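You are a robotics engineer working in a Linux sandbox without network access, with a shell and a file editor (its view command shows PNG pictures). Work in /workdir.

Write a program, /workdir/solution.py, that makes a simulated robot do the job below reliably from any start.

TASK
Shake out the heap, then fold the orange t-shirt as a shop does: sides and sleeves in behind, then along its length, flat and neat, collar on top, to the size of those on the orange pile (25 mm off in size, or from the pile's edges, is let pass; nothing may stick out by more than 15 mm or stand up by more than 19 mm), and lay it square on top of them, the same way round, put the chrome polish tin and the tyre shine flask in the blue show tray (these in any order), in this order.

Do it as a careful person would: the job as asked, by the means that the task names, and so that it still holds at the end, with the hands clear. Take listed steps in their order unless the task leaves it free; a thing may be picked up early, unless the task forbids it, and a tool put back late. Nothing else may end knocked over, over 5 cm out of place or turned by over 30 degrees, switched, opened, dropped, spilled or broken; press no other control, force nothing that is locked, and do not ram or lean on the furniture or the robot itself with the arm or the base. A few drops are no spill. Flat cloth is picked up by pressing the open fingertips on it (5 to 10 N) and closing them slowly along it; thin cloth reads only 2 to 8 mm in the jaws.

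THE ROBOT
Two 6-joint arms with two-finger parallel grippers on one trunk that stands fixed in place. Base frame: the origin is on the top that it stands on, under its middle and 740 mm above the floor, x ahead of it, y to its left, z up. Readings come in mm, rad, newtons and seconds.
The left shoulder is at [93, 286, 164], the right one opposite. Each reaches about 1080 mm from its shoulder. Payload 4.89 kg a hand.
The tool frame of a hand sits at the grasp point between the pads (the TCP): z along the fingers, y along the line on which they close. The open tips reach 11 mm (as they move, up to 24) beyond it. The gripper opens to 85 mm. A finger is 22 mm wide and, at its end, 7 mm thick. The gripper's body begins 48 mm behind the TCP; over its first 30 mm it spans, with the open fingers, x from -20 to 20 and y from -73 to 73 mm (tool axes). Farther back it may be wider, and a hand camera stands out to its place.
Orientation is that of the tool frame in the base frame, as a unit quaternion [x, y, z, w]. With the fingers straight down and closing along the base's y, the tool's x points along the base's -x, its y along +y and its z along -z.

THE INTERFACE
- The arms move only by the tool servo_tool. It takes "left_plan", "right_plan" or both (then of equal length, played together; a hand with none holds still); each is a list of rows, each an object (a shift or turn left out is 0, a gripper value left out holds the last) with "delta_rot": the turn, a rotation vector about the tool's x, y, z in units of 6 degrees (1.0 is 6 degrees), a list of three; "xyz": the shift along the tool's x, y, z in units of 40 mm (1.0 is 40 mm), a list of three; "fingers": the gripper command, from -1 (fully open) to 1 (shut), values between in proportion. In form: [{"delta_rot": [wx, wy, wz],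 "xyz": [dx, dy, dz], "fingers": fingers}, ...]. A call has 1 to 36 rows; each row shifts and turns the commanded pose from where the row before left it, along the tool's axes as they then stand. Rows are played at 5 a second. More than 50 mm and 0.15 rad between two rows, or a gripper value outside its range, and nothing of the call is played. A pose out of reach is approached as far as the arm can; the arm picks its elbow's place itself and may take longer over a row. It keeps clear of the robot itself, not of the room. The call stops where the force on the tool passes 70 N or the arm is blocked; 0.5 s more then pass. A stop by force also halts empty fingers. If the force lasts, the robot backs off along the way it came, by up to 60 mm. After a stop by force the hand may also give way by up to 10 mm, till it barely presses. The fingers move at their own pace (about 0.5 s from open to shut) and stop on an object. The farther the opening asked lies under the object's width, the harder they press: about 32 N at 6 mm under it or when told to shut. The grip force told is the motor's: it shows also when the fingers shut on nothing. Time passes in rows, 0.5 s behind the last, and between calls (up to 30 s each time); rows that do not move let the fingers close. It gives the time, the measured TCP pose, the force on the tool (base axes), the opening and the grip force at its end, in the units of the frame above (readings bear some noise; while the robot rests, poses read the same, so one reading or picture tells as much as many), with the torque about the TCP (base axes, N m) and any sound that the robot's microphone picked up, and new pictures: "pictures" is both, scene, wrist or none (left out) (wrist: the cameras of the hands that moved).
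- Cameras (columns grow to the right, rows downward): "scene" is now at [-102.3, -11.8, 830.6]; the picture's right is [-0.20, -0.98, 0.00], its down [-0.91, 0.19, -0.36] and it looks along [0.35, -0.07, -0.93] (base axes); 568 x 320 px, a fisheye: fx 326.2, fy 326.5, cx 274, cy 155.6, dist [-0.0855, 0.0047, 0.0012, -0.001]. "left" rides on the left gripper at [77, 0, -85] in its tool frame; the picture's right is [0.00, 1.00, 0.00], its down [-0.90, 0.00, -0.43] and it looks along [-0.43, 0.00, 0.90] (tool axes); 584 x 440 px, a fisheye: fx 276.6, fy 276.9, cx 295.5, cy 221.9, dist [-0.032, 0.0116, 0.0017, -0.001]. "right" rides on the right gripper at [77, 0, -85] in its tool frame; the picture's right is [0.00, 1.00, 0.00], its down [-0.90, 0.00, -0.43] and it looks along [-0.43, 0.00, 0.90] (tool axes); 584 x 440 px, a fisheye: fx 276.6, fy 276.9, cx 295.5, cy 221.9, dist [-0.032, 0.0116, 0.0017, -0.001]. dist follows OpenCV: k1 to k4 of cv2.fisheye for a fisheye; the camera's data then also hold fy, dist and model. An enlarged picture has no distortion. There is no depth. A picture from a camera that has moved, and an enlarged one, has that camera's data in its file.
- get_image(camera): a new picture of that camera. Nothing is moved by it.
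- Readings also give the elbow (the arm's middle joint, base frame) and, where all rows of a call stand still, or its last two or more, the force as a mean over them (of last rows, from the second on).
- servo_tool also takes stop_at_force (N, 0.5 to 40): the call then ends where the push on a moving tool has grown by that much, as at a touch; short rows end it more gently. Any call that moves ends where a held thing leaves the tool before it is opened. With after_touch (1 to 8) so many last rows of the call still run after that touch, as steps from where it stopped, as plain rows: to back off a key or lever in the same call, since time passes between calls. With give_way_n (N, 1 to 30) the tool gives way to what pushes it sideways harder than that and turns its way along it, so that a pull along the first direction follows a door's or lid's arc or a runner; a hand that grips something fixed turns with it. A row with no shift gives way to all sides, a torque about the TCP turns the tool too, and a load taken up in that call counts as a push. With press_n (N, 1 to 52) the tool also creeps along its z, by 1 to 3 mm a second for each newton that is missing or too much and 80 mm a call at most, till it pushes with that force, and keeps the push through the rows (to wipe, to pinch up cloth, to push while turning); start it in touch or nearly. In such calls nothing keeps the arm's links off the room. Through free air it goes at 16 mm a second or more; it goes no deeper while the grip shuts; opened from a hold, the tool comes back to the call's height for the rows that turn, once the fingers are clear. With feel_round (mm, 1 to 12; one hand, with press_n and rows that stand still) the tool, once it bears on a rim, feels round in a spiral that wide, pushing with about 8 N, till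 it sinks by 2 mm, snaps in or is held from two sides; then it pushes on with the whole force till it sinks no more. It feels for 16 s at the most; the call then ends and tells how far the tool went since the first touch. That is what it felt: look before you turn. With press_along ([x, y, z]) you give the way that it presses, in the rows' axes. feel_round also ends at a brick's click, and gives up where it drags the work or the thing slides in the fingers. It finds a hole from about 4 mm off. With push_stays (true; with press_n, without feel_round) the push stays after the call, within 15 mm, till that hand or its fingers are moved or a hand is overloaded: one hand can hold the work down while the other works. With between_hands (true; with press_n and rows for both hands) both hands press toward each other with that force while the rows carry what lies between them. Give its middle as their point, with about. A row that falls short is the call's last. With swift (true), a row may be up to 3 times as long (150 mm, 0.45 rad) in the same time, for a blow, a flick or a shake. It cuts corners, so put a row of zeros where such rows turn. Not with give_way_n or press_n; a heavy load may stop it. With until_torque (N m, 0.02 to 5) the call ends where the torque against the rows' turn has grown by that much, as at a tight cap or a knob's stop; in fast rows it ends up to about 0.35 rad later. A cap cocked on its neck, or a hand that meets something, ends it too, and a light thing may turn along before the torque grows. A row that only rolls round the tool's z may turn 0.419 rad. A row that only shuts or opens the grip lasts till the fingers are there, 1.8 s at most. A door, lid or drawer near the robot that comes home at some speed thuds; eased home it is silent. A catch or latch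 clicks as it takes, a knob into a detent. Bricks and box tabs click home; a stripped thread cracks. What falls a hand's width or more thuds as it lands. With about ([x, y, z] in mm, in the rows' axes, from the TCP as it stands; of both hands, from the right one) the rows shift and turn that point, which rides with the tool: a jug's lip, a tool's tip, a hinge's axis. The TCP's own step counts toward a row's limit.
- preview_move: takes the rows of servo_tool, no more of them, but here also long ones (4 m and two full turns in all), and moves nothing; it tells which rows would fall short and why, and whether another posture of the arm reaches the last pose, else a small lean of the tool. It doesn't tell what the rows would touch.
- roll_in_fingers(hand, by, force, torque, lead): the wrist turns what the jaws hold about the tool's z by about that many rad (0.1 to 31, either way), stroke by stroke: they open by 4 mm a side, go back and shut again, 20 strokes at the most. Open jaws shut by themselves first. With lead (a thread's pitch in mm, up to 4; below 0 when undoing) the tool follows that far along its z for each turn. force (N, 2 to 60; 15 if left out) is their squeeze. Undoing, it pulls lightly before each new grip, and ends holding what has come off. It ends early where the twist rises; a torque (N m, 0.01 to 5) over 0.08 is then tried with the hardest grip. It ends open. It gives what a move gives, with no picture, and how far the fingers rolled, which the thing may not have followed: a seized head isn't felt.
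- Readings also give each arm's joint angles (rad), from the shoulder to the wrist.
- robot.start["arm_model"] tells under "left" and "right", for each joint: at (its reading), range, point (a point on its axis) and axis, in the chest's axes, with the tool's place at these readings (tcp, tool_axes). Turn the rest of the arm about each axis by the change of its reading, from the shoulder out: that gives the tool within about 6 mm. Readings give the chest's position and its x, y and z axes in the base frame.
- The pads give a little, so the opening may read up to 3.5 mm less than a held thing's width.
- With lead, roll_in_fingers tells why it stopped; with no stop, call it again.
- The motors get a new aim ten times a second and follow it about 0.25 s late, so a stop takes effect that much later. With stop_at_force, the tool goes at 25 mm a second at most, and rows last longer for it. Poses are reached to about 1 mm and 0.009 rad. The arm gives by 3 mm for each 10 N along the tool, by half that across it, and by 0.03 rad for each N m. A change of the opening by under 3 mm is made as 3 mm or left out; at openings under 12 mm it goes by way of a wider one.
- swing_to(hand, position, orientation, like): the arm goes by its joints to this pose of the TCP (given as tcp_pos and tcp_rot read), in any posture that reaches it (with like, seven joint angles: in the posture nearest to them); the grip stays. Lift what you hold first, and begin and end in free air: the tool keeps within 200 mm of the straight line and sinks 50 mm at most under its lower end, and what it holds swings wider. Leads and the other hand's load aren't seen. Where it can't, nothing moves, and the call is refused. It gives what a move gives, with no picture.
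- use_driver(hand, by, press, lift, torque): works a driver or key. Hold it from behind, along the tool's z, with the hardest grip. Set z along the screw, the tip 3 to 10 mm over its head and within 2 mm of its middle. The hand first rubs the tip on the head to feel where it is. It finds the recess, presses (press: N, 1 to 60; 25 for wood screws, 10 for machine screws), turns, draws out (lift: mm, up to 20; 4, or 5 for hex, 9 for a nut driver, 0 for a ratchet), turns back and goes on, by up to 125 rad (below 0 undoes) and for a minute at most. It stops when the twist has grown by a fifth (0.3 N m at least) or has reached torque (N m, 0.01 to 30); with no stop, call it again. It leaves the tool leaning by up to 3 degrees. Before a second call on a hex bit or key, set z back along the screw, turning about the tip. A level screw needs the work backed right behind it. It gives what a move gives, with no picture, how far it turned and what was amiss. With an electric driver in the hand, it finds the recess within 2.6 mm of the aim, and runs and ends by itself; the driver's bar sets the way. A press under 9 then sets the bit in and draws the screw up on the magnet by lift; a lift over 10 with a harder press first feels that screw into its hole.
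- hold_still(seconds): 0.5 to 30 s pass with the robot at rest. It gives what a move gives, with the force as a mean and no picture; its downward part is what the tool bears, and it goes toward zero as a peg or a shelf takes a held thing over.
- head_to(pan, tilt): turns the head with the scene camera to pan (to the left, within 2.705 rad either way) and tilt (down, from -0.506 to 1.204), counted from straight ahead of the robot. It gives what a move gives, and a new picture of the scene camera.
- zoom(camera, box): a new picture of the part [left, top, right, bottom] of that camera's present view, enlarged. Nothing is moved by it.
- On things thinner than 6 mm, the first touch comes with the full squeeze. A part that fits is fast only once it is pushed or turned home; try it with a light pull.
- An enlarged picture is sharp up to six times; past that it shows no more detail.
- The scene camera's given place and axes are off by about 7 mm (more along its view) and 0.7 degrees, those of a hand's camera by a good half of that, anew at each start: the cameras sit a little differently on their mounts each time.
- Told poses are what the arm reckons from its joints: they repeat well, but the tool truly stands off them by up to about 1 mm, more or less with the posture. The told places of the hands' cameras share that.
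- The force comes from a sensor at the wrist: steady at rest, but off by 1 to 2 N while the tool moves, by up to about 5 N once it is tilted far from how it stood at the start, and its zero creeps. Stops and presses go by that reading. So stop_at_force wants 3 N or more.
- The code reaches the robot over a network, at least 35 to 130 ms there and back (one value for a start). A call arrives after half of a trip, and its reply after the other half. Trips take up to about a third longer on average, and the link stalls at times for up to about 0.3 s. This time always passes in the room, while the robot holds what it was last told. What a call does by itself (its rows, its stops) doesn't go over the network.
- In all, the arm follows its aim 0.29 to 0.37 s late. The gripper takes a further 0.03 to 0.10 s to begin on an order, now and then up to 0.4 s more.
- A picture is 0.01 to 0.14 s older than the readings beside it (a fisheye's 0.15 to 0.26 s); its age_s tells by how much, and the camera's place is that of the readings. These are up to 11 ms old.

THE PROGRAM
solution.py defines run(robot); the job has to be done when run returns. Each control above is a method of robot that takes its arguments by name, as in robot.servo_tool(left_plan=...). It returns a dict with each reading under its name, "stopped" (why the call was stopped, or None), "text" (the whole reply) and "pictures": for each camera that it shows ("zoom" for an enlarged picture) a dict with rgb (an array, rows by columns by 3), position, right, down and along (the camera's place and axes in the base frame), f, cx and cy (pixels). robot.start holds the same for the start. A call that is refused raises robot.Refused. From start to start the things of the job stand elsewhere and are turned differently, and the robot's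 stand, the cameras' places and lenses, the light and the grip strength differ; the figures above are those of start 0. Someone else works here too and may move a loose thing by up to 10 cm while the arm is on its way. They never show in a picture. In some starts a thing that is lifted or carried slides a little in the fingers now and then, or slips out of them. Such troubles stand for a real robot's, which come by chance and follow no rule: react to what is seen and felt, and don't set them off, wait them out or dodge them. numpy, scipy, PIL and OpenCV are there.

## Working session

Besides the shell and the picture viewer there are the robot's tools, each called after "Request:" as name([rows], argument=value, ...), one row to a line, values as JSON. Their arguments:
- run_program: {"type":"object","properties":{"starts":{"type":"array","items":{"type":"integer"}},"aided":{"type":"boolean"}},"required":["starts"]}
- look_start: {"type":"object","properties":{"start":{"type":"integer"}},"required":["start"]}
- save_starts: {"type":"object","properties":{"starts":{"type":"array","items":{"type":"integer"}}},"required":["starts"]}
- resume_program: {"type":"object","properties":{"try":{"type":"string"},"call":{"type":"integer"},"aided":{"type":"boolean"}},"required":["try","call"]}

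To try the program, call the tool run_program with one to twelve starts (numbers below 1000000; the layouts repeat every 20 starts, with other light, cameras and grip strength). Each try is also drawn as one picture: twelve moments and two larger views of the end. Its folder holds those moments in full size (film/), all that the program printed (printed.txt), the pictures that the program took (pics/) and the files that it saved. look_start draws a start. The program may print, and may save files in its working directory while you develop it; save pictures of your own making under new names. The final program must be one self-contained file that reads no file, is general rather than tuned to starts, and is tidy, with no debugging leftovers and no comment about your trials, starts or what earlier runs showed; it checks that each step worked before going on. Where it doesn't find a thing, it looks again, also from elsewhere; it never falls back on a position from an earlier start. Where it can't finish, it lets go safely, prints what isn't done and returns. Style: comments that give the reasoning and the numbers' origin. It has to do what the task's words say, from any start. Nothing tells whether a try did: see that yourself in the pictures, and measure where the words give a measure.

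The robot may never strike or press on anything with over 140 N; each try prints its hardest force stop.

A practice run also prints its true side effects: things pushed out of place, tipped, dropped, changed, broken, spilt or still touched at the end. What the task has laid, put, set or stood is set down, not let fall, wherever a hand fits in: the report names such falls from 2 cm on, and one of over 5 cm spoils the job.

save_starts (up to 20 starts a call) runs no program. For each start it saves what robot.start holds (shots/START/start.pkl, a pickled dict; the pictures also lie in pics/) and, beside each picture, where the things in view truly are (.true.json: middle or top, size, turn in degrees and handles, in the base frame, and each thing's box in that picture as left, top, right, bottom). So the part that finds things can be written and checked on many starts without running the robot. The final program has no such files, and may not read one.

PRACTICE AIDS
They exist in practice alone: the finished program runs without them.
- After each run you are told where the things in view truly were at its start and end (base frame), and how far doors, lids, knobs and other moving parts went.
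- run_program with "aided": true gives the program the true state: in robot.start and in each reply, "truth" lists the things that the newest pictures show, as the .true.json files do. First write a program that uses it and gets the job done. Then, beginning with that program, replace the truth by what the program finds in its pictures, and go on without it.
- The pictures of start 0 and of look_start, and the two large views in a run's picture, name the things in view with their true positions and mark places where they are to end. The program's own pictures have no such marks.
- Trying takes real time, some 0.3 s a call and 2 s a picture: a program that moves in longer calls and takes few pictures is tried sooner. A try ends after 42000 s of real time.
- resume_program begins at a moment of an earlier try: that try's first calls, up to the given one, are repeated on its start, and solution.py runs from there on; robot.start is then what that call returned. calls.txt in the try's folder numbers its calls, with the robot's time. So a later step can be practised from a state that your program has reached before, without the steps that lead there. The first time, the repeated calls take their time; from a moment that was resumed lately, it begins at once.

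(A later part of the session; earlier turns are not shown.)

```bash
cd /workdir; sed -n 280,545p w/p3.py
```

```text
        across = right_of(axis)
        # Where the sleeve's tip lies by the tray, it is taken further along its top edge.
        along_top = tip + 18 * shirt.inward(tip) + np.outer(np.arange(0, 70, 5), 0.8 * across + 0.6 * axis)
        grips = {L: max(along_top, key=lambda at: min(self.tray.outside(at), 32)), R: corner + 18 * shirt.inward(corner)}
        grips[R] += max(self.right_edge + 18 - grips[R][1], 0) * axis
        self.take({hand: pinch(hand, at, ACROSS_SHIRT[hand] + angle_of(across), 45) for hand, at in grips.items()})
        ways = {}
        for hand, at in grips.items():
            radius = (fold - at) @ across - FOLD_WIDTH
            # The arc is flatter than a circle, so that it doesn't lift the body.
            ways[hand] = [Pose(at + radius * (1 - np.cos(a)) * across, 3 + 0.75 * radius * np.sin(a) + 10 * a / np.pi,
                               ACROSS_SHIRT[hand] + angle_of(across), -{L: SLEEVE_LEAN, R: 25}[hand] * DEG * a / np.pi * across)
                          for a in np.linspace(0, np.pi, 7)[1:]]
        self.lay(ways, {hand: [way[-1].but(z=way[-1].z + dz, gap=35) for dz in (3, 6, 10)] for hand, way in ways.items()})

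    def slide_shirt(self, ways):
        """Follows the ways with shut fingers pressed on the cloth, which holds to them better than to the bench."""
        arms = self.arms
        ways = {hand: [resting(hand, pose.but(gap=0), 11) for pose in way] for hand, way in ways.items()}
        arms.move({hand: [way[0].but(z=z) for z in (200, 70, way[0].z)] for hand, way in ways.items()}, [140, 100, 30])
        arms.move({hand: [arms.pose(hand)] * 3 for hand in ways}, press_n=SLIDE_FORCE)
        sunk = {hand: way[0].z - arms.pose(hand).z for hand, way in ways.items()}
        arms.move({hand: [pose.but(z=pose.z - sunk[hand]) for pose in way[1:]] for hand, way in ways.items()}, 30,
                  press_n=SLIDE_FORCE)
        arms.move({hand: [arms.pose(hand).but(z=z) for z in (25, 70)] for hand in ways})

    def fold_hem(self, shirt, strip):
        """Turns the hem end over onto the back, after drawing the strip clear of the left arm by it."""
        axis, across = strip.axis, strip.across
        edges = {hand: shirt.edge(strip.point(side * (strip.width / 2 - 42), 0), -axis) for hand, side in SIDES.items()}
        lacking = self.right_edge + 26 - min(edge[1] for edge in edges.values())
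        if lacking > 0:  # the outer fingers need that much of the bench
            start = Pose(strip.point(0, strip.length / 2 - 190), 0, angle_of(-axis))
            # What hangs over the edge isn't seen, and the cloth follows 10 mm late.
            return self.slide_shirt({L: [start, start.but(at=start.at + (lacking + max(LENGTH + 15 - strip.length, 0) + 18) * axis)]})
        grips = {hand: scoop(hand, edges[hand], axis, angle_of(across) - np.pi * (hand == L), STRIP_THICKNESS, 32) for hand in (L, R)}
        self.take(grips, 5)
        # A slanting hem has to end up slanting the other way for the fold to be square.
        slant = (edges[L] - edges[R]) @ axis
        # Leaning back, the right wrist must stay right of v = -30 to clear the left upper arm.
        back = np.clip((-50 - edges[R][1] - HEM_TRAVEL - slant) / WRIST_BACK / DEG, 0, 30)
        stages = [  # how far towards the collar, how high; the lean that way, the lean that keeps the wrists apart; how far over
            (-50, 60, 15, 0, 0), (-235, 165, -15, 0, 0), (-110, 205, -5, 0, 0.2), (90, 195, -back / 2, 4, 0.7),
            (HEM_TRAVEL - 55, 125, -back, 6, 1), (HEM_TRAVEL, 35, -back, 7, 1)]
        ways = {hand: [held.but(at=held.at + (y - SIDES[hand] * over * slant) * axis, z=z,
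                                lean=(lean * axis - SIDES[hand] * apart * across) * DEG)
                       for y, z, lean, apart, over in stages] for hand, (*_, held) in grips.items()}
        self.lay(ways, {hand: [way[-1].but(at=way[-1].at + y * axis, z=z, gap=35) for y, z in ((0, 37), (5, 40), (15, 50))]
                        for hand, way in ways.items()})

    def turn_packet(self, packet):
        """Turns its collar to the right, so that turning it over brings the collar to the left, like the pile's.

        The hands go round each other, which they can do for a good quarter of a turn at a time.
        """
        whole = wrap(-90 * DEG - angle_of(packet.axis) + 30 * DEG) - 30 * DEG
        turn = whole / 2 if whole < -110 * DEG else whole
        # Its rounded corners sweep a circle of 225 about its centre of weight. They may hang over the bench's edge for a moment.
        pivot, home = packet.point(0, -18), vec(self.things_end + 228, self.right_edge + 245)
        sites = [home - vec(0, dv) for dv in range(0, 90, 5)]
        site = next((site for site in sites if self.pile.outside(site + 225 * heading(np.arange(0, 2, 0.05)).T).min() > 5), sites[-1])
        turns = np.linspace(0, turn + np.sign(turn) * TURN_LAG, 7)
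        stages = [(pivot, 0)] + [(site, t) for t in turns] + [(home, turns[-1])] * int(turn == whole)
        ways = {L: [], R: []}
        for centre, turned in stages:
            line = 50 * DEG - turn / 2 + turned  # from the right hand to the left one
            for hand, side in SIDES.items():
                outward = side * heading(line)
                ways[hand].append(Pose(centre + TURN_RADIUS * outward, 0, line - np.pi * (hand == L), -10 * DEG * outward))
        self.slide_shirt(ways)

    # ---- onto the pile

    def slide_pile(self, goal):
        """Moves the pile in one stroke of the open fingers against a long side."""
        pile = self.pile
        shift, turn = goal.middle - pile.middle, wrap(angle_of(goal.axis) - angle_of(pile.axis))
        side = -np.sign(shift @ pile.across)
        # Pushed off its middle by c, a sliding box turns by c / 127^2 for each mm; 127 is its mean radius.
        offset = np.clip(side * 127 ** 2 * turn / norm(shift), -115, 115)

        def fingers(share, distance, z):
            box = Box(pile.middle + share * shift, heading(angle_of(pile.axis) + share * turn), 0, 0)
            # From the robot's side the hand leans, so that only its tips touch, below what lies on top.
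            lean = 20 * DEG * box.across * (side < 0)
            return Pose(box.point(side * (PILE_WIDTH / 2 + 10 + distance), offset), z, angle_of(box.across), lean, OPEN)

        self.arms.move({L: [fingers(0, 25, 220), fingers(0, 25, 80)]}, 120)
        self.arms.move({L: [fingers(0, 25, 9)] + [fingers(share, 0, 9) for share in np.linspace(0, 1, 5)]
                        + [fingers(1, 20, 9), fingers(1, 25, 90)]}, [35] + [13] * 5 + [25, 45])

    def bring_pile_in_reach(self, packet, grip_y):
        """The right arm can't reach over the pile where it stands, so it is drawn closer for a moment."""
        def reach(pile):
            return max(norm(pile.point(PIN_INSET - packet.width / 2, y) - FOOT[R]) for y in (-packet.length / 2, grip_y))

        def drawback(goal):
            rim = np.array([goal.point(-goal.width / 2, y) for y in np.linspace(-0.5, 0.5, 20) * goal.length])
            clashes = (reach(goal) - CARRY_REACH, 12 - packet.outside(rim).min())
            return np.maximum(clashes, 0).sum() + 0.05 * norm(goal.middle - pile.middle)

        self.pile = self.find_pile(self.pile.middle, beside=packet)
        for _ in range(2):
            pile = self.pile
            if reach(pile) < CARRY_REACH + 15:
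                return
            start = angle_of(pile.axis)
            goals = [Box(pile.middle + travel * left_of(heading(start + turn / 2)), heading(start + turn), pile.width, pile.length)
                     for travel in range(15, 220, 5) for turn in np.linspace(0, 115 * travel / 127 ** 2, 9)
                     if start + turn < 112 * DEG or turn == 0]
            goal = min(goals, key=drawback)
            self.slide_pile(goal)
            self.pile = self.find_pile(goal.middle, beside=packet)

    def stack(self, shirt, packet):
        """Takes the packet by its long sides, where the grips also hold its hem, and turns it over onto the pile.

        The hands lean inward till they point at each other, roll, and come upright again the other way round.
        """
        # The hem lies this far from the collar's points.
        overhang = 2 * packet.length - LENGTH - 8 + CARRY_BEYOND_HEM
        tail, grip_y = packet.length - overhang, packet.length / 2 - overhang
        self.bring_pile_in_reach(packet, grip_y)
        pile = self.pile
        lying = Box(packet.middle, -packet.axis, packet.width, packet.length)  # with its axis the way it travels

        sides = {hand: (shirt.edge(lying.point(0, -grip_y), side * lying.across) - lying.middle) @ lying.across
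                 for hand, side in SIDES.items()}

        def grips(box, y, rolled, floor=0):
            return {hand: scoop(hand, box.point(sides[hand], y), -side * box.across,
                                angle_of(box.across) + side * (-90 if rolled else 90) * DEG, PACKET_THICKNESS, PIN_INSET, floor)
                    for hand, side in SIDES.items()}

        self.take(grips(lying, -grip_y, False), 5)
        landing = grip_y - tail + 25
        between = Box((lying.middle + pile.middle) / 2, unit(lying.axis + pile.axis), 0, 0)
        stages = [  # over which box, where along it, how high, how far rolled, how far leaned inward
            (lying, 20 - grip_y, 110, 18, 40), (lying, 90 - grip_y, tail + 30, 45, 60), (lying, 130 - grip_y, tail + 100, 90, 90),
            (lying, 130 - grip_y, tail + 100, 140, 70), (between, landing + 60, tail + 100, ROLL_OVER, 45),
            (pile, landing, tail + 70, 160, 30), (pile, landing, tail + PILE_TOP - 10, 150, 27),
            (pile, grip_y - 90, PILE_TOP + 90, 150, 27), (pile, grip_y, PILE_TOP + 25, 155, 27), (pile, grip_y, PILE_TOP + 5, 165, 27)]
        ways = {L: [], R: []}
        for box, y, z, roll, lean in stages:
            for hand, (*_, held) in grips(box, y, roll > 90).items():
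                pose = held.but(z=held.z + z, lean=-SIDES[hand] * lean * DEG * box.across)
                ways[hand].append(pose.turned((180 * (roll > 90) - roll) * DEG * vec(*box.across, 0)))
        # The last 15 degrees are left out, which keeps the right wrist off the left upper arm.
        opening = {hand: [pose.turned(15 * DEG * vec(*pile.across, 0)) for pose in poses[-2::-1]]
                   for hand, poses in grips(pile, grip_y, True, PILE_TOP + 5).items()}
        for hand, poses in opening.items():
            poses += [poses[-1].but(z=poses[-1].z + 40),
                      poses[-1].but(at=poses[-1].at + SIDES[hand] * (30 * pile.across + 40 * pile.axis), z=poses[-1].z + 60)]
        self.lay(ways, opening)

    def return_pile(self):
        for _ in range(3):
            self.pile = self.find_pile(self.pile.middle, PILE_TOP + 10)
            if abs((self.home.middle - self.pile.middle) @ self.pile.across) < 12:
                break
            self.slide_pile(self.home)
            self.pile = self.home

    def next_action(self, shirt):
        """The action that the shirt's present shape calls for, and its arguments."""
        collar = shirt.collar()
        if collar and shirt.print_middle() is None and shirt.area > 80000:
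            box, ragged = as_folded(shirt, collar[1])
            if ragged < 30 and abs(box.width - PILE_WIDTH) < 30:
                if abs(box.length - PILE_LENGTH) < 35:
                    return (self.stack, shirt, box) if box.axis[1] < -np.cos(15 * DEG) else (self.turn_packet, box)
                if box.length > 570 and box.axis[1] > 0.9:
                    return self.fold_hem, shirt, box
            half_folded = box.length > 570 and box.axis[1] > 0.9 and as_half_folded(shirt, *collar)
            if half_folded:
                return self.fold_side, shirt, *half_folded
        grips = collar and shirt.area > 150000 and as_flat(shirt, *collar) or shirt.fill < 0.75 and as_diagonal(shirt)
        return (self.lay_face_down, *grips) if grips else (self.shake_out, shirt)

    def fold_shirt(self):
        for _ in range(MOST_ACTIONS):
            shirt = self.find_shirt()
            try:
                action, *arguments = self.next_action(shirt)
                action(*arguments)
                if action == self.stack:
                    return self.return_pile()
            except Trouble as trouble:
                print("Once more, since", trouble)
                self.put_down()
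        raise Trouble("the shirt would not fold neatly")

    # ---- the tin and the flask

    def locate(self, find, near, z):
        """Moves the right camera over a thing till it is seen from right above, first from higher up if need be."""
        def seen_from(spot, height):
            now = self.arms.pose(R)
            pose = Pose(spot + CAMERA_BEHIND * heading(PARKED.yaw), height, PARKED.yaw, gap=OPEN)
            self.arms.move({R: [now.but(z=max(now.z, 150)), pose]}, 110)
            return find(self.picture(R), spot)

        wider = [box.middle + offset for offset in ((0, 0), (110, 0), (-110, 0)) for box in (self.board, self.tray)]
        for _ in range(10):
            box = seen_from(near, z)
            while box is None and wider:
                box, near = seen_from(wider.pop(0), 330), None
            if box is None:
                break
            if near is not None and norm(box.middle - near) < 10:
                return box
            near = box.middle
        raise Trouble("it is nowhere in view")

    def put_in_tray(self, find, width, grip_z, clearance, end):
        """Stands a thing in one half of the tray, gripped across `width` with the tips at height grip_z.

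        It is carried with its foot at the height `clearance`, no higher than it must, in case it slips.
        """
        arms, near = self.arms, self.board.middle
        for _ in range(5):
            tray = self.tray = self.locate(find_tray, self.tray.middle, 260)
            thing = self.locate(find, near, 170)
            near = thing.middle
            if tray.outside(thing.middle) < -width / 2:
                return
            # In the tray the jaws close across it, and the camera stands out away from the flask.
            yaw = grip_yaw = angle_of(tray.axis)
            if find is find_flask:
                grip_yaw = wrap(angle_of(thing.across), np.pi)
                yaw = grip_yaw + wrap(yaw - grip_yaw, np.pi)
            grip = Pose(thing.middle, grip_z, grip_yaw, gap=OPEN)
            arms.move({R: [grip.but(z=170), grip.but(z=BOARD_TOP + FLASK_HEIGHT + 10)]})
            arms.move({R: [grip]}, 20, stop_at_force=5)
            if not arms.state["stopped"]:
                arms.move({R: [grip.but(gap=gap) for gap in (width + 10, width + 2, width - 5, width - 5)]})
            if abs(arms.gap(R) - width) < 4.5 and arms.state[R + "_gripper_force"] > 8:
                spot, clear = tray.point(0, 38 * end), grip_z - BOARD_TOP + clearance
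                try:
                    arms.move({R: [Pose(thing.middle, clear, grip_yaw), Pose(spot, clear, yaw)]}, 30)
                except Trouble as trouble:
                    print("Once more, since", trouble)
                # Wherever the hand has got to, what it holds is set down by touch rather than let fall.
                near = arms.pose(R).at
                arms.move({R: [arms.pose(R).but(z=grip_z - 12)]}, 8, stop_at_force=4)
            arms.move({R: [arms.pose(R).but(gap=max(width + 20, arms.gap(R)))] * 3})
        raise Trouble("it could not be stood in the tray")


def run(robot):
    job = Job(robot)
    steps = {
        "looking the bench over": job.survey,
        "folding the t-shirt onto the pile": job.fold_shirt,
        "putting the flask in the tray": lambda: job.put_in_tray(find_flask, FLASK_WIDTH, 55, BOARD_TOP + TIN_HEIGHT + 6, 1),
        "putting the tin in the tray": lambda: job.put_in_tray(find_tin, TIN_WIDTH, 22, TRAY_TOP + 8, -1),
        "clearing the hands": lambda: job.withdraw(OVERVIEW)}
    for done, step in enumerate(steps.values()):
        try:
            step()
        except (Trouble, robot.Refused) as trouble:
            print(f"Stopped, since {trouble}. Not done:", ", ".join(list(steps)[done:]))
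            return
```

```bash
cd /workdir; cat w/hx.py w/r1.py w/r2.py w/v13.py w/dry.py
```

```text
# ======================================================================== trial harness
import time, pickle, traceback
_LOG = open('log.txt', 'w'); _print = print
def print(*a, **k):
    _LOG.write(' '.join(str(x) for x in a) + '\n'); _LOG.flush()
np.set_printoptions(precision=1, suppress=True)
STARTPOS = [[523, 396], [624, 342], [548, 304], [461, 524], [495, 264], [552, 251], [520, 293], [537, 335], [575, 407], [482, 287], [529, 187], [610, 331], [543, 307], [570, 378], [497, 261], [501, 252], [502, 250], [540, 152], [526, 390], [571, 359]]
def B3(p): return TO_BENCH.apply(p)
def I(p): return np.round(p).astype(int).tolist()
class Logged:
    def __init__(s, robot):
        s.r = robot; s.start = robot.start; s.Refused = robot.Refused; s.n = 0; s.T = {}; s.log = []; s.t0 = time.time(); s.lastT = None
        for th in reversed(robot.start.get('truth') or []): s.T[th['name']] = th
    def __getattr__(s, name):
        def call(**k):
            t = time.time(); o = getattr(s.r, name)(**k); s.n += 1
            for th in reversed(o.get('truth') or []): s.T[th['name']] = th
            line = '%3d %-10s %2d wall %5.1f' % (s.n, name, len(k.get('left_plan') or k.get('right_plan') or []), time.time() - t)
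            if 'left_tcp_pos' in o:
                line += ' t=%.1f' % o['time_s']
                for h in (L, R):
                    if name == 'servo_tool' and h + '_plan' in k:
                        r = TO_BENCH * Rotation.from_quat(o[h + '_tcp_rot']); g = min(o[h + '_grip_width'], 85)
                        p = Pose.of(B3(o[h + '_tcp_pos']) + tip_reach(g) * r.apply(UP), r)
                        line += ' | %s %s y%d l%d w%.1f g%d F%s' % (h[0].upper(), p.tips, p.yaw / DEG, norm(p.lean) / DEG, g, o[h + '_gripper_force'], B3(o[h + '_contact_force']))
            print(line, (o.get('stopped') or '')[:160])
            for l in o.get('text', '').split('\n'):
                if any(w in l for w in ('reach', 'sound', 'short', 'heard')): print('      !', l[:260])
            th = s.T.get('orange t-shirt')
            if th and th != s.lastT:
                s.lastT = th; print('      T', I(B3(th['own_corners'])), I(B3(th['neck'])), th['lies_open'], th['top_z'])
            s.log.append((s.n, name, '', {a: b for a, b in o.items() if a != 'pictures'}))
            pickle.dump(s.log, open('log.pkl', 'wb'))
            return o
        return call
def show(v):
    if isinstance(v, Box): return 'Box(%s %.1fdeg %dx%d)' % (v.middle, angle_of(v.axis) / DEG - 90, v.width, v.length)
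    if isinstance(v, Blob): return 'Blob(%s area %d fill %.2f)' % (show(v.box), v.area, v.fill)
    if isinstance(v, (tuple, list)): return '(' + ', '.join(map(show, v)) + ')'
    if isinstance(v, dict): return show(list(v.values()))
    return getattr(v, '__name__', None) or str(v)
def traced(f):
    def g(self, *a, **k):
        print('==', f.__name__, show(a), 'min %.1f' % ((time.time() - self.robot.t0) / 60)); r = f(self, *a, **k)
        if r is not None: print('  ->', f.__name__, show(r))
        return r
    return g
for _n in 'survey find_pile find_shirt put_down shake_out lay_diagonal far_fold_site lay_face_down fold_side slide_shirt fold_hem turn_packet slide_pile stack return_pile locate put_in_tray'.split():
    if hasattr(Job, _n): setattr(Job, _n, traced(getattr(Job, _n)))
def save_view(blob, name, pts=()):
    m = blob.map; im = np.ascontiguousarray(np.clip(m.rgb * 140, 0, 255).astype(np.uint8)[:, :, ::-1])
    cv2.polylines(im, [m.cells(blob.outline)], True, (0, 255, 0), 1)
    for p in pts: cv2.circle(im, tuple(int(x) for x in m.cells(p)), 3, (255, 0, 0), -1)
    cv2.imwrite('v_%s.png' % name, im.transpose(1, 0, 2)[::-1, ::-1])
def truth_box(t): return Box(B3(t['centre'])[:2], left_of(heading(wrap((t['yaw'] - 45) * DEG, np.pi))), *t['size'][:2])
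def which(robot): return int(np.argmin(norm(np.array(STARTPOS) - robot.start['left_tcp_pos'][:2])))
def report(job):
    print('shift', job.shift, 'edges', job.right_edge, job.left_edge, 'things_end %.0f lane %.0f' % (job.things_end, job.lane), show(job.home))
    for n, t in job.robot.T.items():
        if t.get('size') and 'centre' in t: print('   truth', n, show(truth_box(t)), 'max u %.0f' % truth_box(t).corners()[:, 0].max())
def attempt(job, f, *a):
    try: return f(*a)
    except (Trouble, job.robot.Refused) as e:
        print('!!! TROUBLE', f.__name__, e); job.notes.append(str(e)[:60])
class Shape:
    edge, inward = Blob.edge, Blob.inward
    def __init__(s, c):
        c = np.array(c); s.outline = s.points = np.vstack([np.linspace(c[i], c[(i + 1) % len(c)], 400) for i in range(len(c))])
def rehearse(job, early=True):
    arms = job.arms; edge = job.right_edge; lane = job.lane
    real_gap = arms.gap; arms.gap = lambda h: max(real_gap(h), 3)
    job.withdraw(OVERVIEW)
    if early:
        attempt(job, job.shake_out, job.heap)
        if arms.asked[R] > 20:
            attempt(job, job.take, {R: pinch(R, vec(lane - 45, edge + 80), 77 * DEG, 60)}); attempt(job, job.lay_diagonal, 735)
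        job.withdraw(OVERVIEW)
    attempt(job, job.lay_face_down, vec(lane + 50, min(edge + 560, 75)), vec(lane - 110, edge + 50), heading(64 * DEG)); job.withdraw(OVERVIEW)
    hem, a = job.far_fold_site(); c = right_of(a); o = hem - 143 * c
    P = [o + x * c + y * a for x, y in [(143, 0), (143, 632), (76, 667), (-76, 667), (-229, 586), (-352, 490), (-291, 372), (-229, 400), (-229, 0)]]
    attempt(job, job.fold_side, Shape(P), hem + 300 * a, a, P[5], P[8]); job.withdraw(OVERVIEW)
    strip = Box(hem - 138 * c + 333 * a, a, 276, 667)
    low = strip.corners()[:, 1].min()
    if low < edge + 32:
        attempt(job, job.fold_hem, Shape(strip.corners()), strip); job.withdraw(OVERVIEW)
        strip = Box(strip.middle + (edge + 40 - low) * a, a, 276, 667)
    attempt(job, job.fold_hem, Shape(strip.corners()), strip); job.withdraw(OVERVIEW)
    packet = Box(strip.point(0, -333 + 200), a, 282, 376)
    attempt(job, job.turn_packet, packet); job.withdraw(OVERVIEW)
    attempt(job, job.turn_packet, Box(vec(job.things_end + 246, edge + 235), heading(5 * DEG), 282, 376)); job.withdraw(OVERVIEW)
    packet = Box(vec(job.things_end + 228, edge + 227), heading(-88 * DEG), 282, 376)
    attempt(job, job.stack, Shape(packet.corners()), packet)
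    attempt(job, job.return_pile)
    arms.gap = real_gap
def rehearsal(job):
        job.heap = sh = job.find_shirt(); save_view(sh, 'heap')
        tip = sh.outline[np.argmax(norm(sh.outline - sh.middle))]; inward = sh.inward(tip)
        job.take({L: pinch(L, tip + 18 * inward, wrap(angle_of(inward) + 65 * DEG, np.pi) - 65 * DEG, 70)}, 6)
        p = job.arms.pose(L)
        job.arms.move({L: [p.but(z=300), Pose((640, -50), 780, 0), Pose((680, job.left_edge + 250), 780, 0), Pose((680, job.left_edge + 330), 500, 0), Pose((680, job.left_edge + 330), 100, 0), Pose((680, job.left_edge + 330), 100, 0, gap=85)]}, 140)
        rehearse(job, False); report(job)
        attempt(job, job.put_in_tray, find_flask, FLASK_WIDTH, 55, 52, 1); attempt(job, job.put_in_tray, find_tin, TIN_WIDTH, 22, 38, -1)
        job.withdraw(OVERVIEW)
CURRENT = ['']; SPLITS = {}; SNAP = [0]
def snap(robot, name):
    z = robot.zoom(camera='scene', box=[124, 0, 444, 320])['pictures']['zoom']; SNAP[0] += 1
    cv2.imwrite('s_%02d_%s.png' % (SNAP[0], name), z['rgb'][:, :, ::-1])
_move = Arms.move; _depth = [0]
def _split_move(self, ways, step=48, **o):
    count = max(map(len, ways.values())); steps = list(np.broadcast_to(step, count))
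    cuts = SPLITS.get(CURRENT[0], []) if count >= 8 and not _depth[0] and len(ways) == 2 and self.asked[L] < 20 else []
    _depth[0] += 1
    try:
        for a, b in zip([0] + cuts, cuts + [count]):
            _move(self, {h: w[min(a, len(w) - 1):b] for h, w in ways.items()}, steps[a:b], **o)
            if b < count: snap(self.robot, '%s%d' % (CURRENT[0], b))
    finally: _depth[0] -= 1
Arms.move = _split_move
def named(n):
    f = getattr(Job, n)
    def g(self, *a):
        CURRENT[0] = n
        try: return f(self, *a)
        finally: CURRENT[0] = ''
    g.__name__ = n; setattr(Job, n, g)
for _n in 'shake_out lay_diagonal lay_face_down fold_side fold_hem turn_packet stack'.split(): named(_n)
def stereo(job, name, at, z, d):
    two = []
    for k in (-0.5, 0.5):
        job.withdraw(Pose(at + vec(17, 0) + k * vec(*d), z, 0)); P = job.picture(L); two.append(vars(P))
    pickle.dump(two, open('st_%02d_%s.pkl' % (SNAP[0], name), 'wb'))
_take = Job.take
def _take_seen(self, grips, force=7):
    _take(self, grips, force)
    if CURRENT[0] == 'stack':
        for h in grips: cv2.imwrite('g_%02d_%s.png' % (SNAP[0], h), self.robot.get_image(camera=h)['pictures'][h]['rgb'][:, :, ::-1])
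Job.take = _take_seen
def chain(job, minutes, last='', force=True):
    robot = job.robot
    for k in range(14):
        shirt = job.find_shirt(); save_view(shirt, '%02d_%s' % (k, last)); snap(robot, 'after_' + last)
        if time.time() - robot.t0 > minutes * 60: job.notes.append('TIME'); return
        try:
            action, *args = job.next_action(shirt); name = action.__name__; collar = shirt.collar()
            print('print', shirt.print_middle(), 'collar', collar, 'chosen', name)
            guess = heading((90 - 90 * min(job.notes.count('turn_packet'), 2)) * DEG) if last == 'turn_packet' else vec(0, 1)
            axis = collar[1] if collar else max(shirt.box.axis, -shirt.box.axis, shirt.box.across, -shirt.box.across, key=lambda d: d @ guess)
            box = None
            if shirt.fill > 0.7: box, ragged = as_folded(shirt, axis); print('as_folded', show(box), ragged)
            if force and shirt.print_middle() is None:
                if last == 'lay_face_down' and name != 'fold_side' and shirt.area > 190000:
                    top = collar[0] if collar else shirt.extreme(vec(0, 1))
                    fold = np.array([shirt.edge(top - y * guess, vec(1, 0)) for y in np.linspace(70, 570, 9)]); a = unit(fold[:4].mean(0) - fold[5:].mean(0)); c = right_of(a)
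                    action, args = job.fold_side, (shirt, fold.mean(0), a, shirt.extreme(-c + 0.1 * a), shirt.extreme(-c - 1.5 * a)); print('FORCED', fold)
                if last in ('fold_side', 'fold_hem') and name not in ('fold_hem', 'turn_packet') and box and box.length > 540 and box.width < 360:
                    action, args = job.fold_hem, (shirt, box); print('FORCED')
                if last in ('fold_hem', 'turn_packet') and name not in ('turn_packet', 'stack') and box and box.length < 460:
                    action, args = (job.stack, (shirt, box)) if box.axis[1] < -0.95 else (job.turn_packet, (box,)); print('FORCED')
            if action.__name__ in ('shake_out', 'lay_face_down') and time.time() - robot.t0 > LATE * 60: job.notes.append('LATE'); return
            if action.__name__ != last and action.__name__ in ('fold_hem', 'turn_packet', 'stack'):
                if action.__name__ == 'fold_hem': stereo(job, last, shirt.middle - vec(0, 20), 560, (0, 150))
                else: stereo(job, last, shirt.middle, 420, (0, 130))
            last = action.__name__; job.notes.append(last); action(*args)
            if last == 'stack':
                snap(robot, 'stacked'); job.find_pile(job.pile.middle, PILE_TOP + 15); save_view(job.pile_seen, 'pile0'); stereo(job, 'stack', job.pile.middle, 440, (0, 130)); job.return_pile(); save_view(job.pile_seen, 'pile'); snap(robot, 'returned'); return True
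        except Trouble as e:
            print('!!! TROUBLE', e); job.notes.append(str(e)[:50]); snap(robot, 'trouble'); job.put_down(); last = 'trouble'
def run(robot):
    job = Job(Logged(robot)); job.notes = []; n = which(robot); globals().update(VARIANTS.get(n, {})); print('layout', n, VARIANTS.get(n))
    try:
        job.robot.head_to(pan=0.48, tilt=0.76); job.survey(); report(job)
        if n in REHEARSE: SPLITS.clear(); rehearsal(job)
        elif chain(job, MINUTES):
            job.put_in_tray(find_flask, FLASK_WIDTH, 55, 52, 1); job.put_in_tray(find_tin, TIN_WIDTH, 22, 38, -1); job.withdraw(OVERVIEW)
        report(job)
    except Exception: print(traceback.format_exc()); job.notes.append('CRASH')
    _print(job.notes)
SPLITS.update({'lay_face_down': [5], 'fold_hem': [2], 'stack': [3, 5, 9]})
REHEARSE = []; MINUTES = 85; LATE = 45
VARIANTS = {1: dict(SIDE_SPAN=608), 7: dict(SIDE_SPAN=614, SLEEVE_LEAN=55), 3: dict(PIN_INSET=40),
            16: dict(SIDE_SPAN=620, SLEEVE_LEAN=55, ROLL_OVER=210), 9: dict(HEM_FLAP_BACK=50, HEM_AHEAD=35, HEM_TRAVEL=290), 10: dict(SIDE_SPAN=614, PIN_INSET=56, SLEEVE_LEAN=45)}
# kinematic dry run of the rehearsal: a fake robot that follows the rows with IK
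import sys,pickle,os,numpy as np
from scipy.spatial.transform import Rotation as Rot
os.makedirs('/tmp/dry',exist_ok=True); os.chdir('/tmp/dry')
K={}; exec(open('/workdir/w/lib0.py').read().replace("'log.txt'","'x.txt'"),K)
S={}; exec(''.join(open(f'/workdir/w/{n}.py').read() for n in ('p1','p2','p3','hx','r1')),S); globals().update({k:v for k,v in S.items() if k!='print' and not k.startswith('__')})
C={'__name__':'c'}; exec(open('/workdir/w/clear.py').read(),C)
class Fake:
    Refused=KeyError
    def __init__(s,n):
        s.start=pickle.load(open(f'/workdir/shots/{n}/start.pkl','rb')); s.st={k:v for k,v in s.start.items() if k not in('pictures','text')}
        s.arm={h:K['Arm'](s.start['arm_model'][h],np.array(s.start['chest position'])) for h in('left','right')}
        s.q={h:s.arm[h].at.copy() for h in s.arm}; s.t=0
    def servo_tool(s,left_plan=None,right_plan=None,swift=False,**k):
        Q={h:[s.q[h]] for h in s.q}
        for h,pl in(('left',left_plan),('right',right_plan)):
            if not pl: continue
            p=np.array(s.st[h+'_tcp_pos']); R=Rot.from_quat(s.st[h+'_tcp_rot'])
            for i,r in enumerate(pl):
                d=np.array(r['xyz'])*40; w=np.array(r['delta_rot'])*np.radians(6); f=3 if swift else 1
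                assert np.linalg.norm(d)<=50*f and np.linalg.norm(w)<=.15*f,(d,w)
                p=p+R.apply(d); R=R*Rot.from_rotvec(w); q=s.arm[h].ik(p,R,s.q[h])
                if 'fingers' in r: s.st[h+'_grip_width']=max(3,(1-r['fingers'])*42.5)
                if q is None: S['print']('   IKFAIL',h,i,B3(p).round(),s.q[h].round(2))
                else:
                    if np.abs(q-s.q[h]).max()>0.7: S['print']('   JUMP',h,i,(q-s.q[h]).round(2))
                    s.q[h]=q
                Q[h].append(s.q[h])
            s.st[h+'_joint angles']=list(s.q[h]); s.st[h+'_tcp_pos']=list(p); s.st[h+'_tcp_rot']=list(R.as_quat())
        c=min((C['clearance'](Q['left'][min(i,len(Q['left'])-1)],Q['right'][min(i,len(Q['right'])-1)]),i) for i in range(max(map(len,Q.values()))))
        if c[0][0]<75: S['print']('   CLOSE %.0f %s %s'%c[0],'row',c[1],'of',len(left_plan or right_plan))
        s.t+=0.2*len(left_plan or right_plan)+.6; s.st['time_s']=round(s.t,1)
        return dict(s.st,text='',stopped=None)
LAY={1:(-495,275,921,4,14),0:(-445,258,850,21,0),3:(-395,337,941,70,-1),17:(-495,240,815,-23,-6),18:(-495,337,916,-4,-17),7:(-495,320,947,-23,4)}
class Heap:
    outline=np.array([[480.,-170],[600,-300],[650,-200]]); middle=np.array([600.,-230])
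    def inward(s,p): return np.array([0.9,-0.43])
for n in map(int,sys.argv[1:]):
    S['print']('START',n); e,te,pu,pv,py=LAY[n]
    job=Job(Logged(Fake(n))); job.notes=[]; job.right_edge=e; job.left_edge=e+810; job.things_end=te; job.home=job.pile=Box(vec(pu,pv),heading((90+py)*DEG),286,372); job.lane=(te+job.home.corners()[:,0].min())/2
    job.heap=Heap(); job.tray=Box(vec(187,-131),heading(117*DEG),130,170)
    def pic(h): raise Trouble('no picture')
    job.picture=pic
    sp=job.slide_pile
    def slide(goal): sp(goal); job.true=goal
    def fp(near,top=0,beside=None): job.withdraw(Pose(near+vec(17,0),440,0)); return job.true
    job.true=job.pile; job.slide_pile=slide; job.find_pile=fp
    rehearse(job,False)
```

```bash
cd /workdir; ls runs; ls runs/013_start10; cat w/show.py; cat w/lg.sh; cat w/clear.py; SC=1 COLS=6 python3 w/show.py '013_*' 'v_0[56]*' 'v_pile.png'
```

```text
003_start1
004_start0
004_start1
004_start10
004_start13
004_start16
004_start17
004_start18
004_start2
004_start3
004_start5
004_start6
004_start9
005_start1
005_start18
005_start2
005_start5
005_start6
005_start9
006_start0
006_start1
006_start2
006_start3
006_start6
007_start1
007_start13
007_start2
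007_start5
007_start6
007_start9
008_start0
008_start11
008_start17
008_start18
008_start3
008_start7
009_start0
009_start1
009_start11
009_start17
009_start3
009_start6
010_start0
010_start1
010_start16
010_start17
010_start6
010_start7
011_start0
011_start16
011_start17
011_start18
011_start3
011_start6
012_start0
012_start1
012_start17
012_start18
012_start6
012_start7
013_start1
013_start10
013_start16
013_start3
013_start7
013_start9
calls.txt
film
film.png
g_09_left.png
g_09_right.png
log.pkl
log.txt
pics
printed.txt
s_01_after_.png
s_02_after_shake_out.png
s_03_lay_face_down5.png
s_04_after_lay_face_down.png
s_05_after_fold_side.png
s_06_fold_hem2.png
s_07_after_fold_hem.png
s_08_after_turn_packet.png
s_09_after_turn_packet.png
s_10_stack3.png
s_11_stack5.png
s_12_stack9.png
s_13_stacked.png
s_14_returned.png
solution.py
st_05_fold_side.pkl
st_07_fold_hem.pkl
st_09_turn_packet.pkl
st_13_stack.pkl
v_00_.png
v_01_shake_out.png
v_02_lay_face_down.png
v_03_fold_side.png
v_04_fold_hem.png
v_05_turn_packet.png
v_06_turn_packet.png
v_pile.png
v_pile0.png
import sys,glob,os
sys.path.insert(0,'/workdir/w')
from geo import *
# show.py run_dir pattern... -> w/t.png
d=sys.argv[1]; a=[]
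sc=float(os.environ.get('SC',1)); cols=int(os.environ.get('COLS',3))
for pat in sys.argv[2:]:
    for f in sorted(glob.glob(f'/workdir/runs/{d}/{pat}')):
        im=cv2.imread(f); im=cv2.resize(im,None,fx=sc,fy=sc,interpolation=cv2.INTER_AREA)
        cv2.putText(im,f.split('/')[3][:12]+' '+os.path.basename(f)[:-4],(4,14),0,0.45,(0,255,0),1); a.append(im)
cv2.imwrite('/workdir/w/t.png',tile(a,cols))
#!/bin/bash
# lg.sh run_dir from_pattern [n]: compact log
grep -v -E 'hold_still|zoom ' /workdir/runs/$1/log.txt | awk '/^      T/{if($0==p)next; p=$0} {print}' | sed -e 's/servo_tool/s/; s/  */ /g; s/\.[0-9]\([] ,]\)/\1/g' | awk -v pat="$2" '$0~pat{f=1} f' | head -${3:-60} | cut -c1-${W:-230}
import sys,pickle,os,glob,numpy as np
from scipy.spatial.transform import Rotation as Rot
os.makedirs('/tmp/dry',exist_ok=True); os.chdir('/tmp/dry')
K={}; exec(open('/workdir/w/lib0.py').read().replace("'log.txt'","'x.txt'"),K)
st0=pickle.load(open('/workdir/shots/0/start.pkl','rb'))
ARM={h:K['Arm'](st0['arm_model'][h],np.array(st0['chest position'])) for h in('left','right')}
NAMES=['upper','elbow','fore','w1','w2','w3','grip']; RAD=np.array([55,60,42,45,45,45,45.])
def segs(h,q):
    t,A,p,a=ARM[h].fk(q); n=a[1]*np.sign((p[0]-p[1])@a[1]); e=p[2]+131*n; fl=t-A[:,2]*140
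    return [(p[1],p[2]),(p[2],e),(e,p[3]),(p[3],p[4]),(p[4],p[5]),(p[5],fl),(fl,t-A[:,2]*50)]
def clearance(ql,qr):
    s=np.linspace(0,1,15)[:,None]; A=np.array([a+(b-a)*s for a,b in segs('left',ql)]); B=np.array([a+(b-a)*s for a,b in segs('right',qr)])
    d=np.linalg.norm(A[:,None,:,None]-B[None,:,None],axis=-1).min((2,3))-RAD[:,None]-RAD[None]; i,j=np.unravel_index(d.argmin(),d.shape)
    return d[i,j],NAMES[i],NAMES[j]
if __name__=='__main__':
  for f in sorted(glob.glob('/workdir/runs/01[01]_*/log.pkl')):
    for n,name,_,o in pickle.load(open(f,'rb')):
        if name!='servo_tool': continue
        J=K['Arm'].J; c=clearance(np.array(o['left_joint angles'])[J],np.array(o['right_joint angles'])[J]); bad='other arm' in o['text']
        if bad or c[0]<75: print(f.split('/')[3],n,'%.0f %s %s'%c,'BAD' if bad else '')
```

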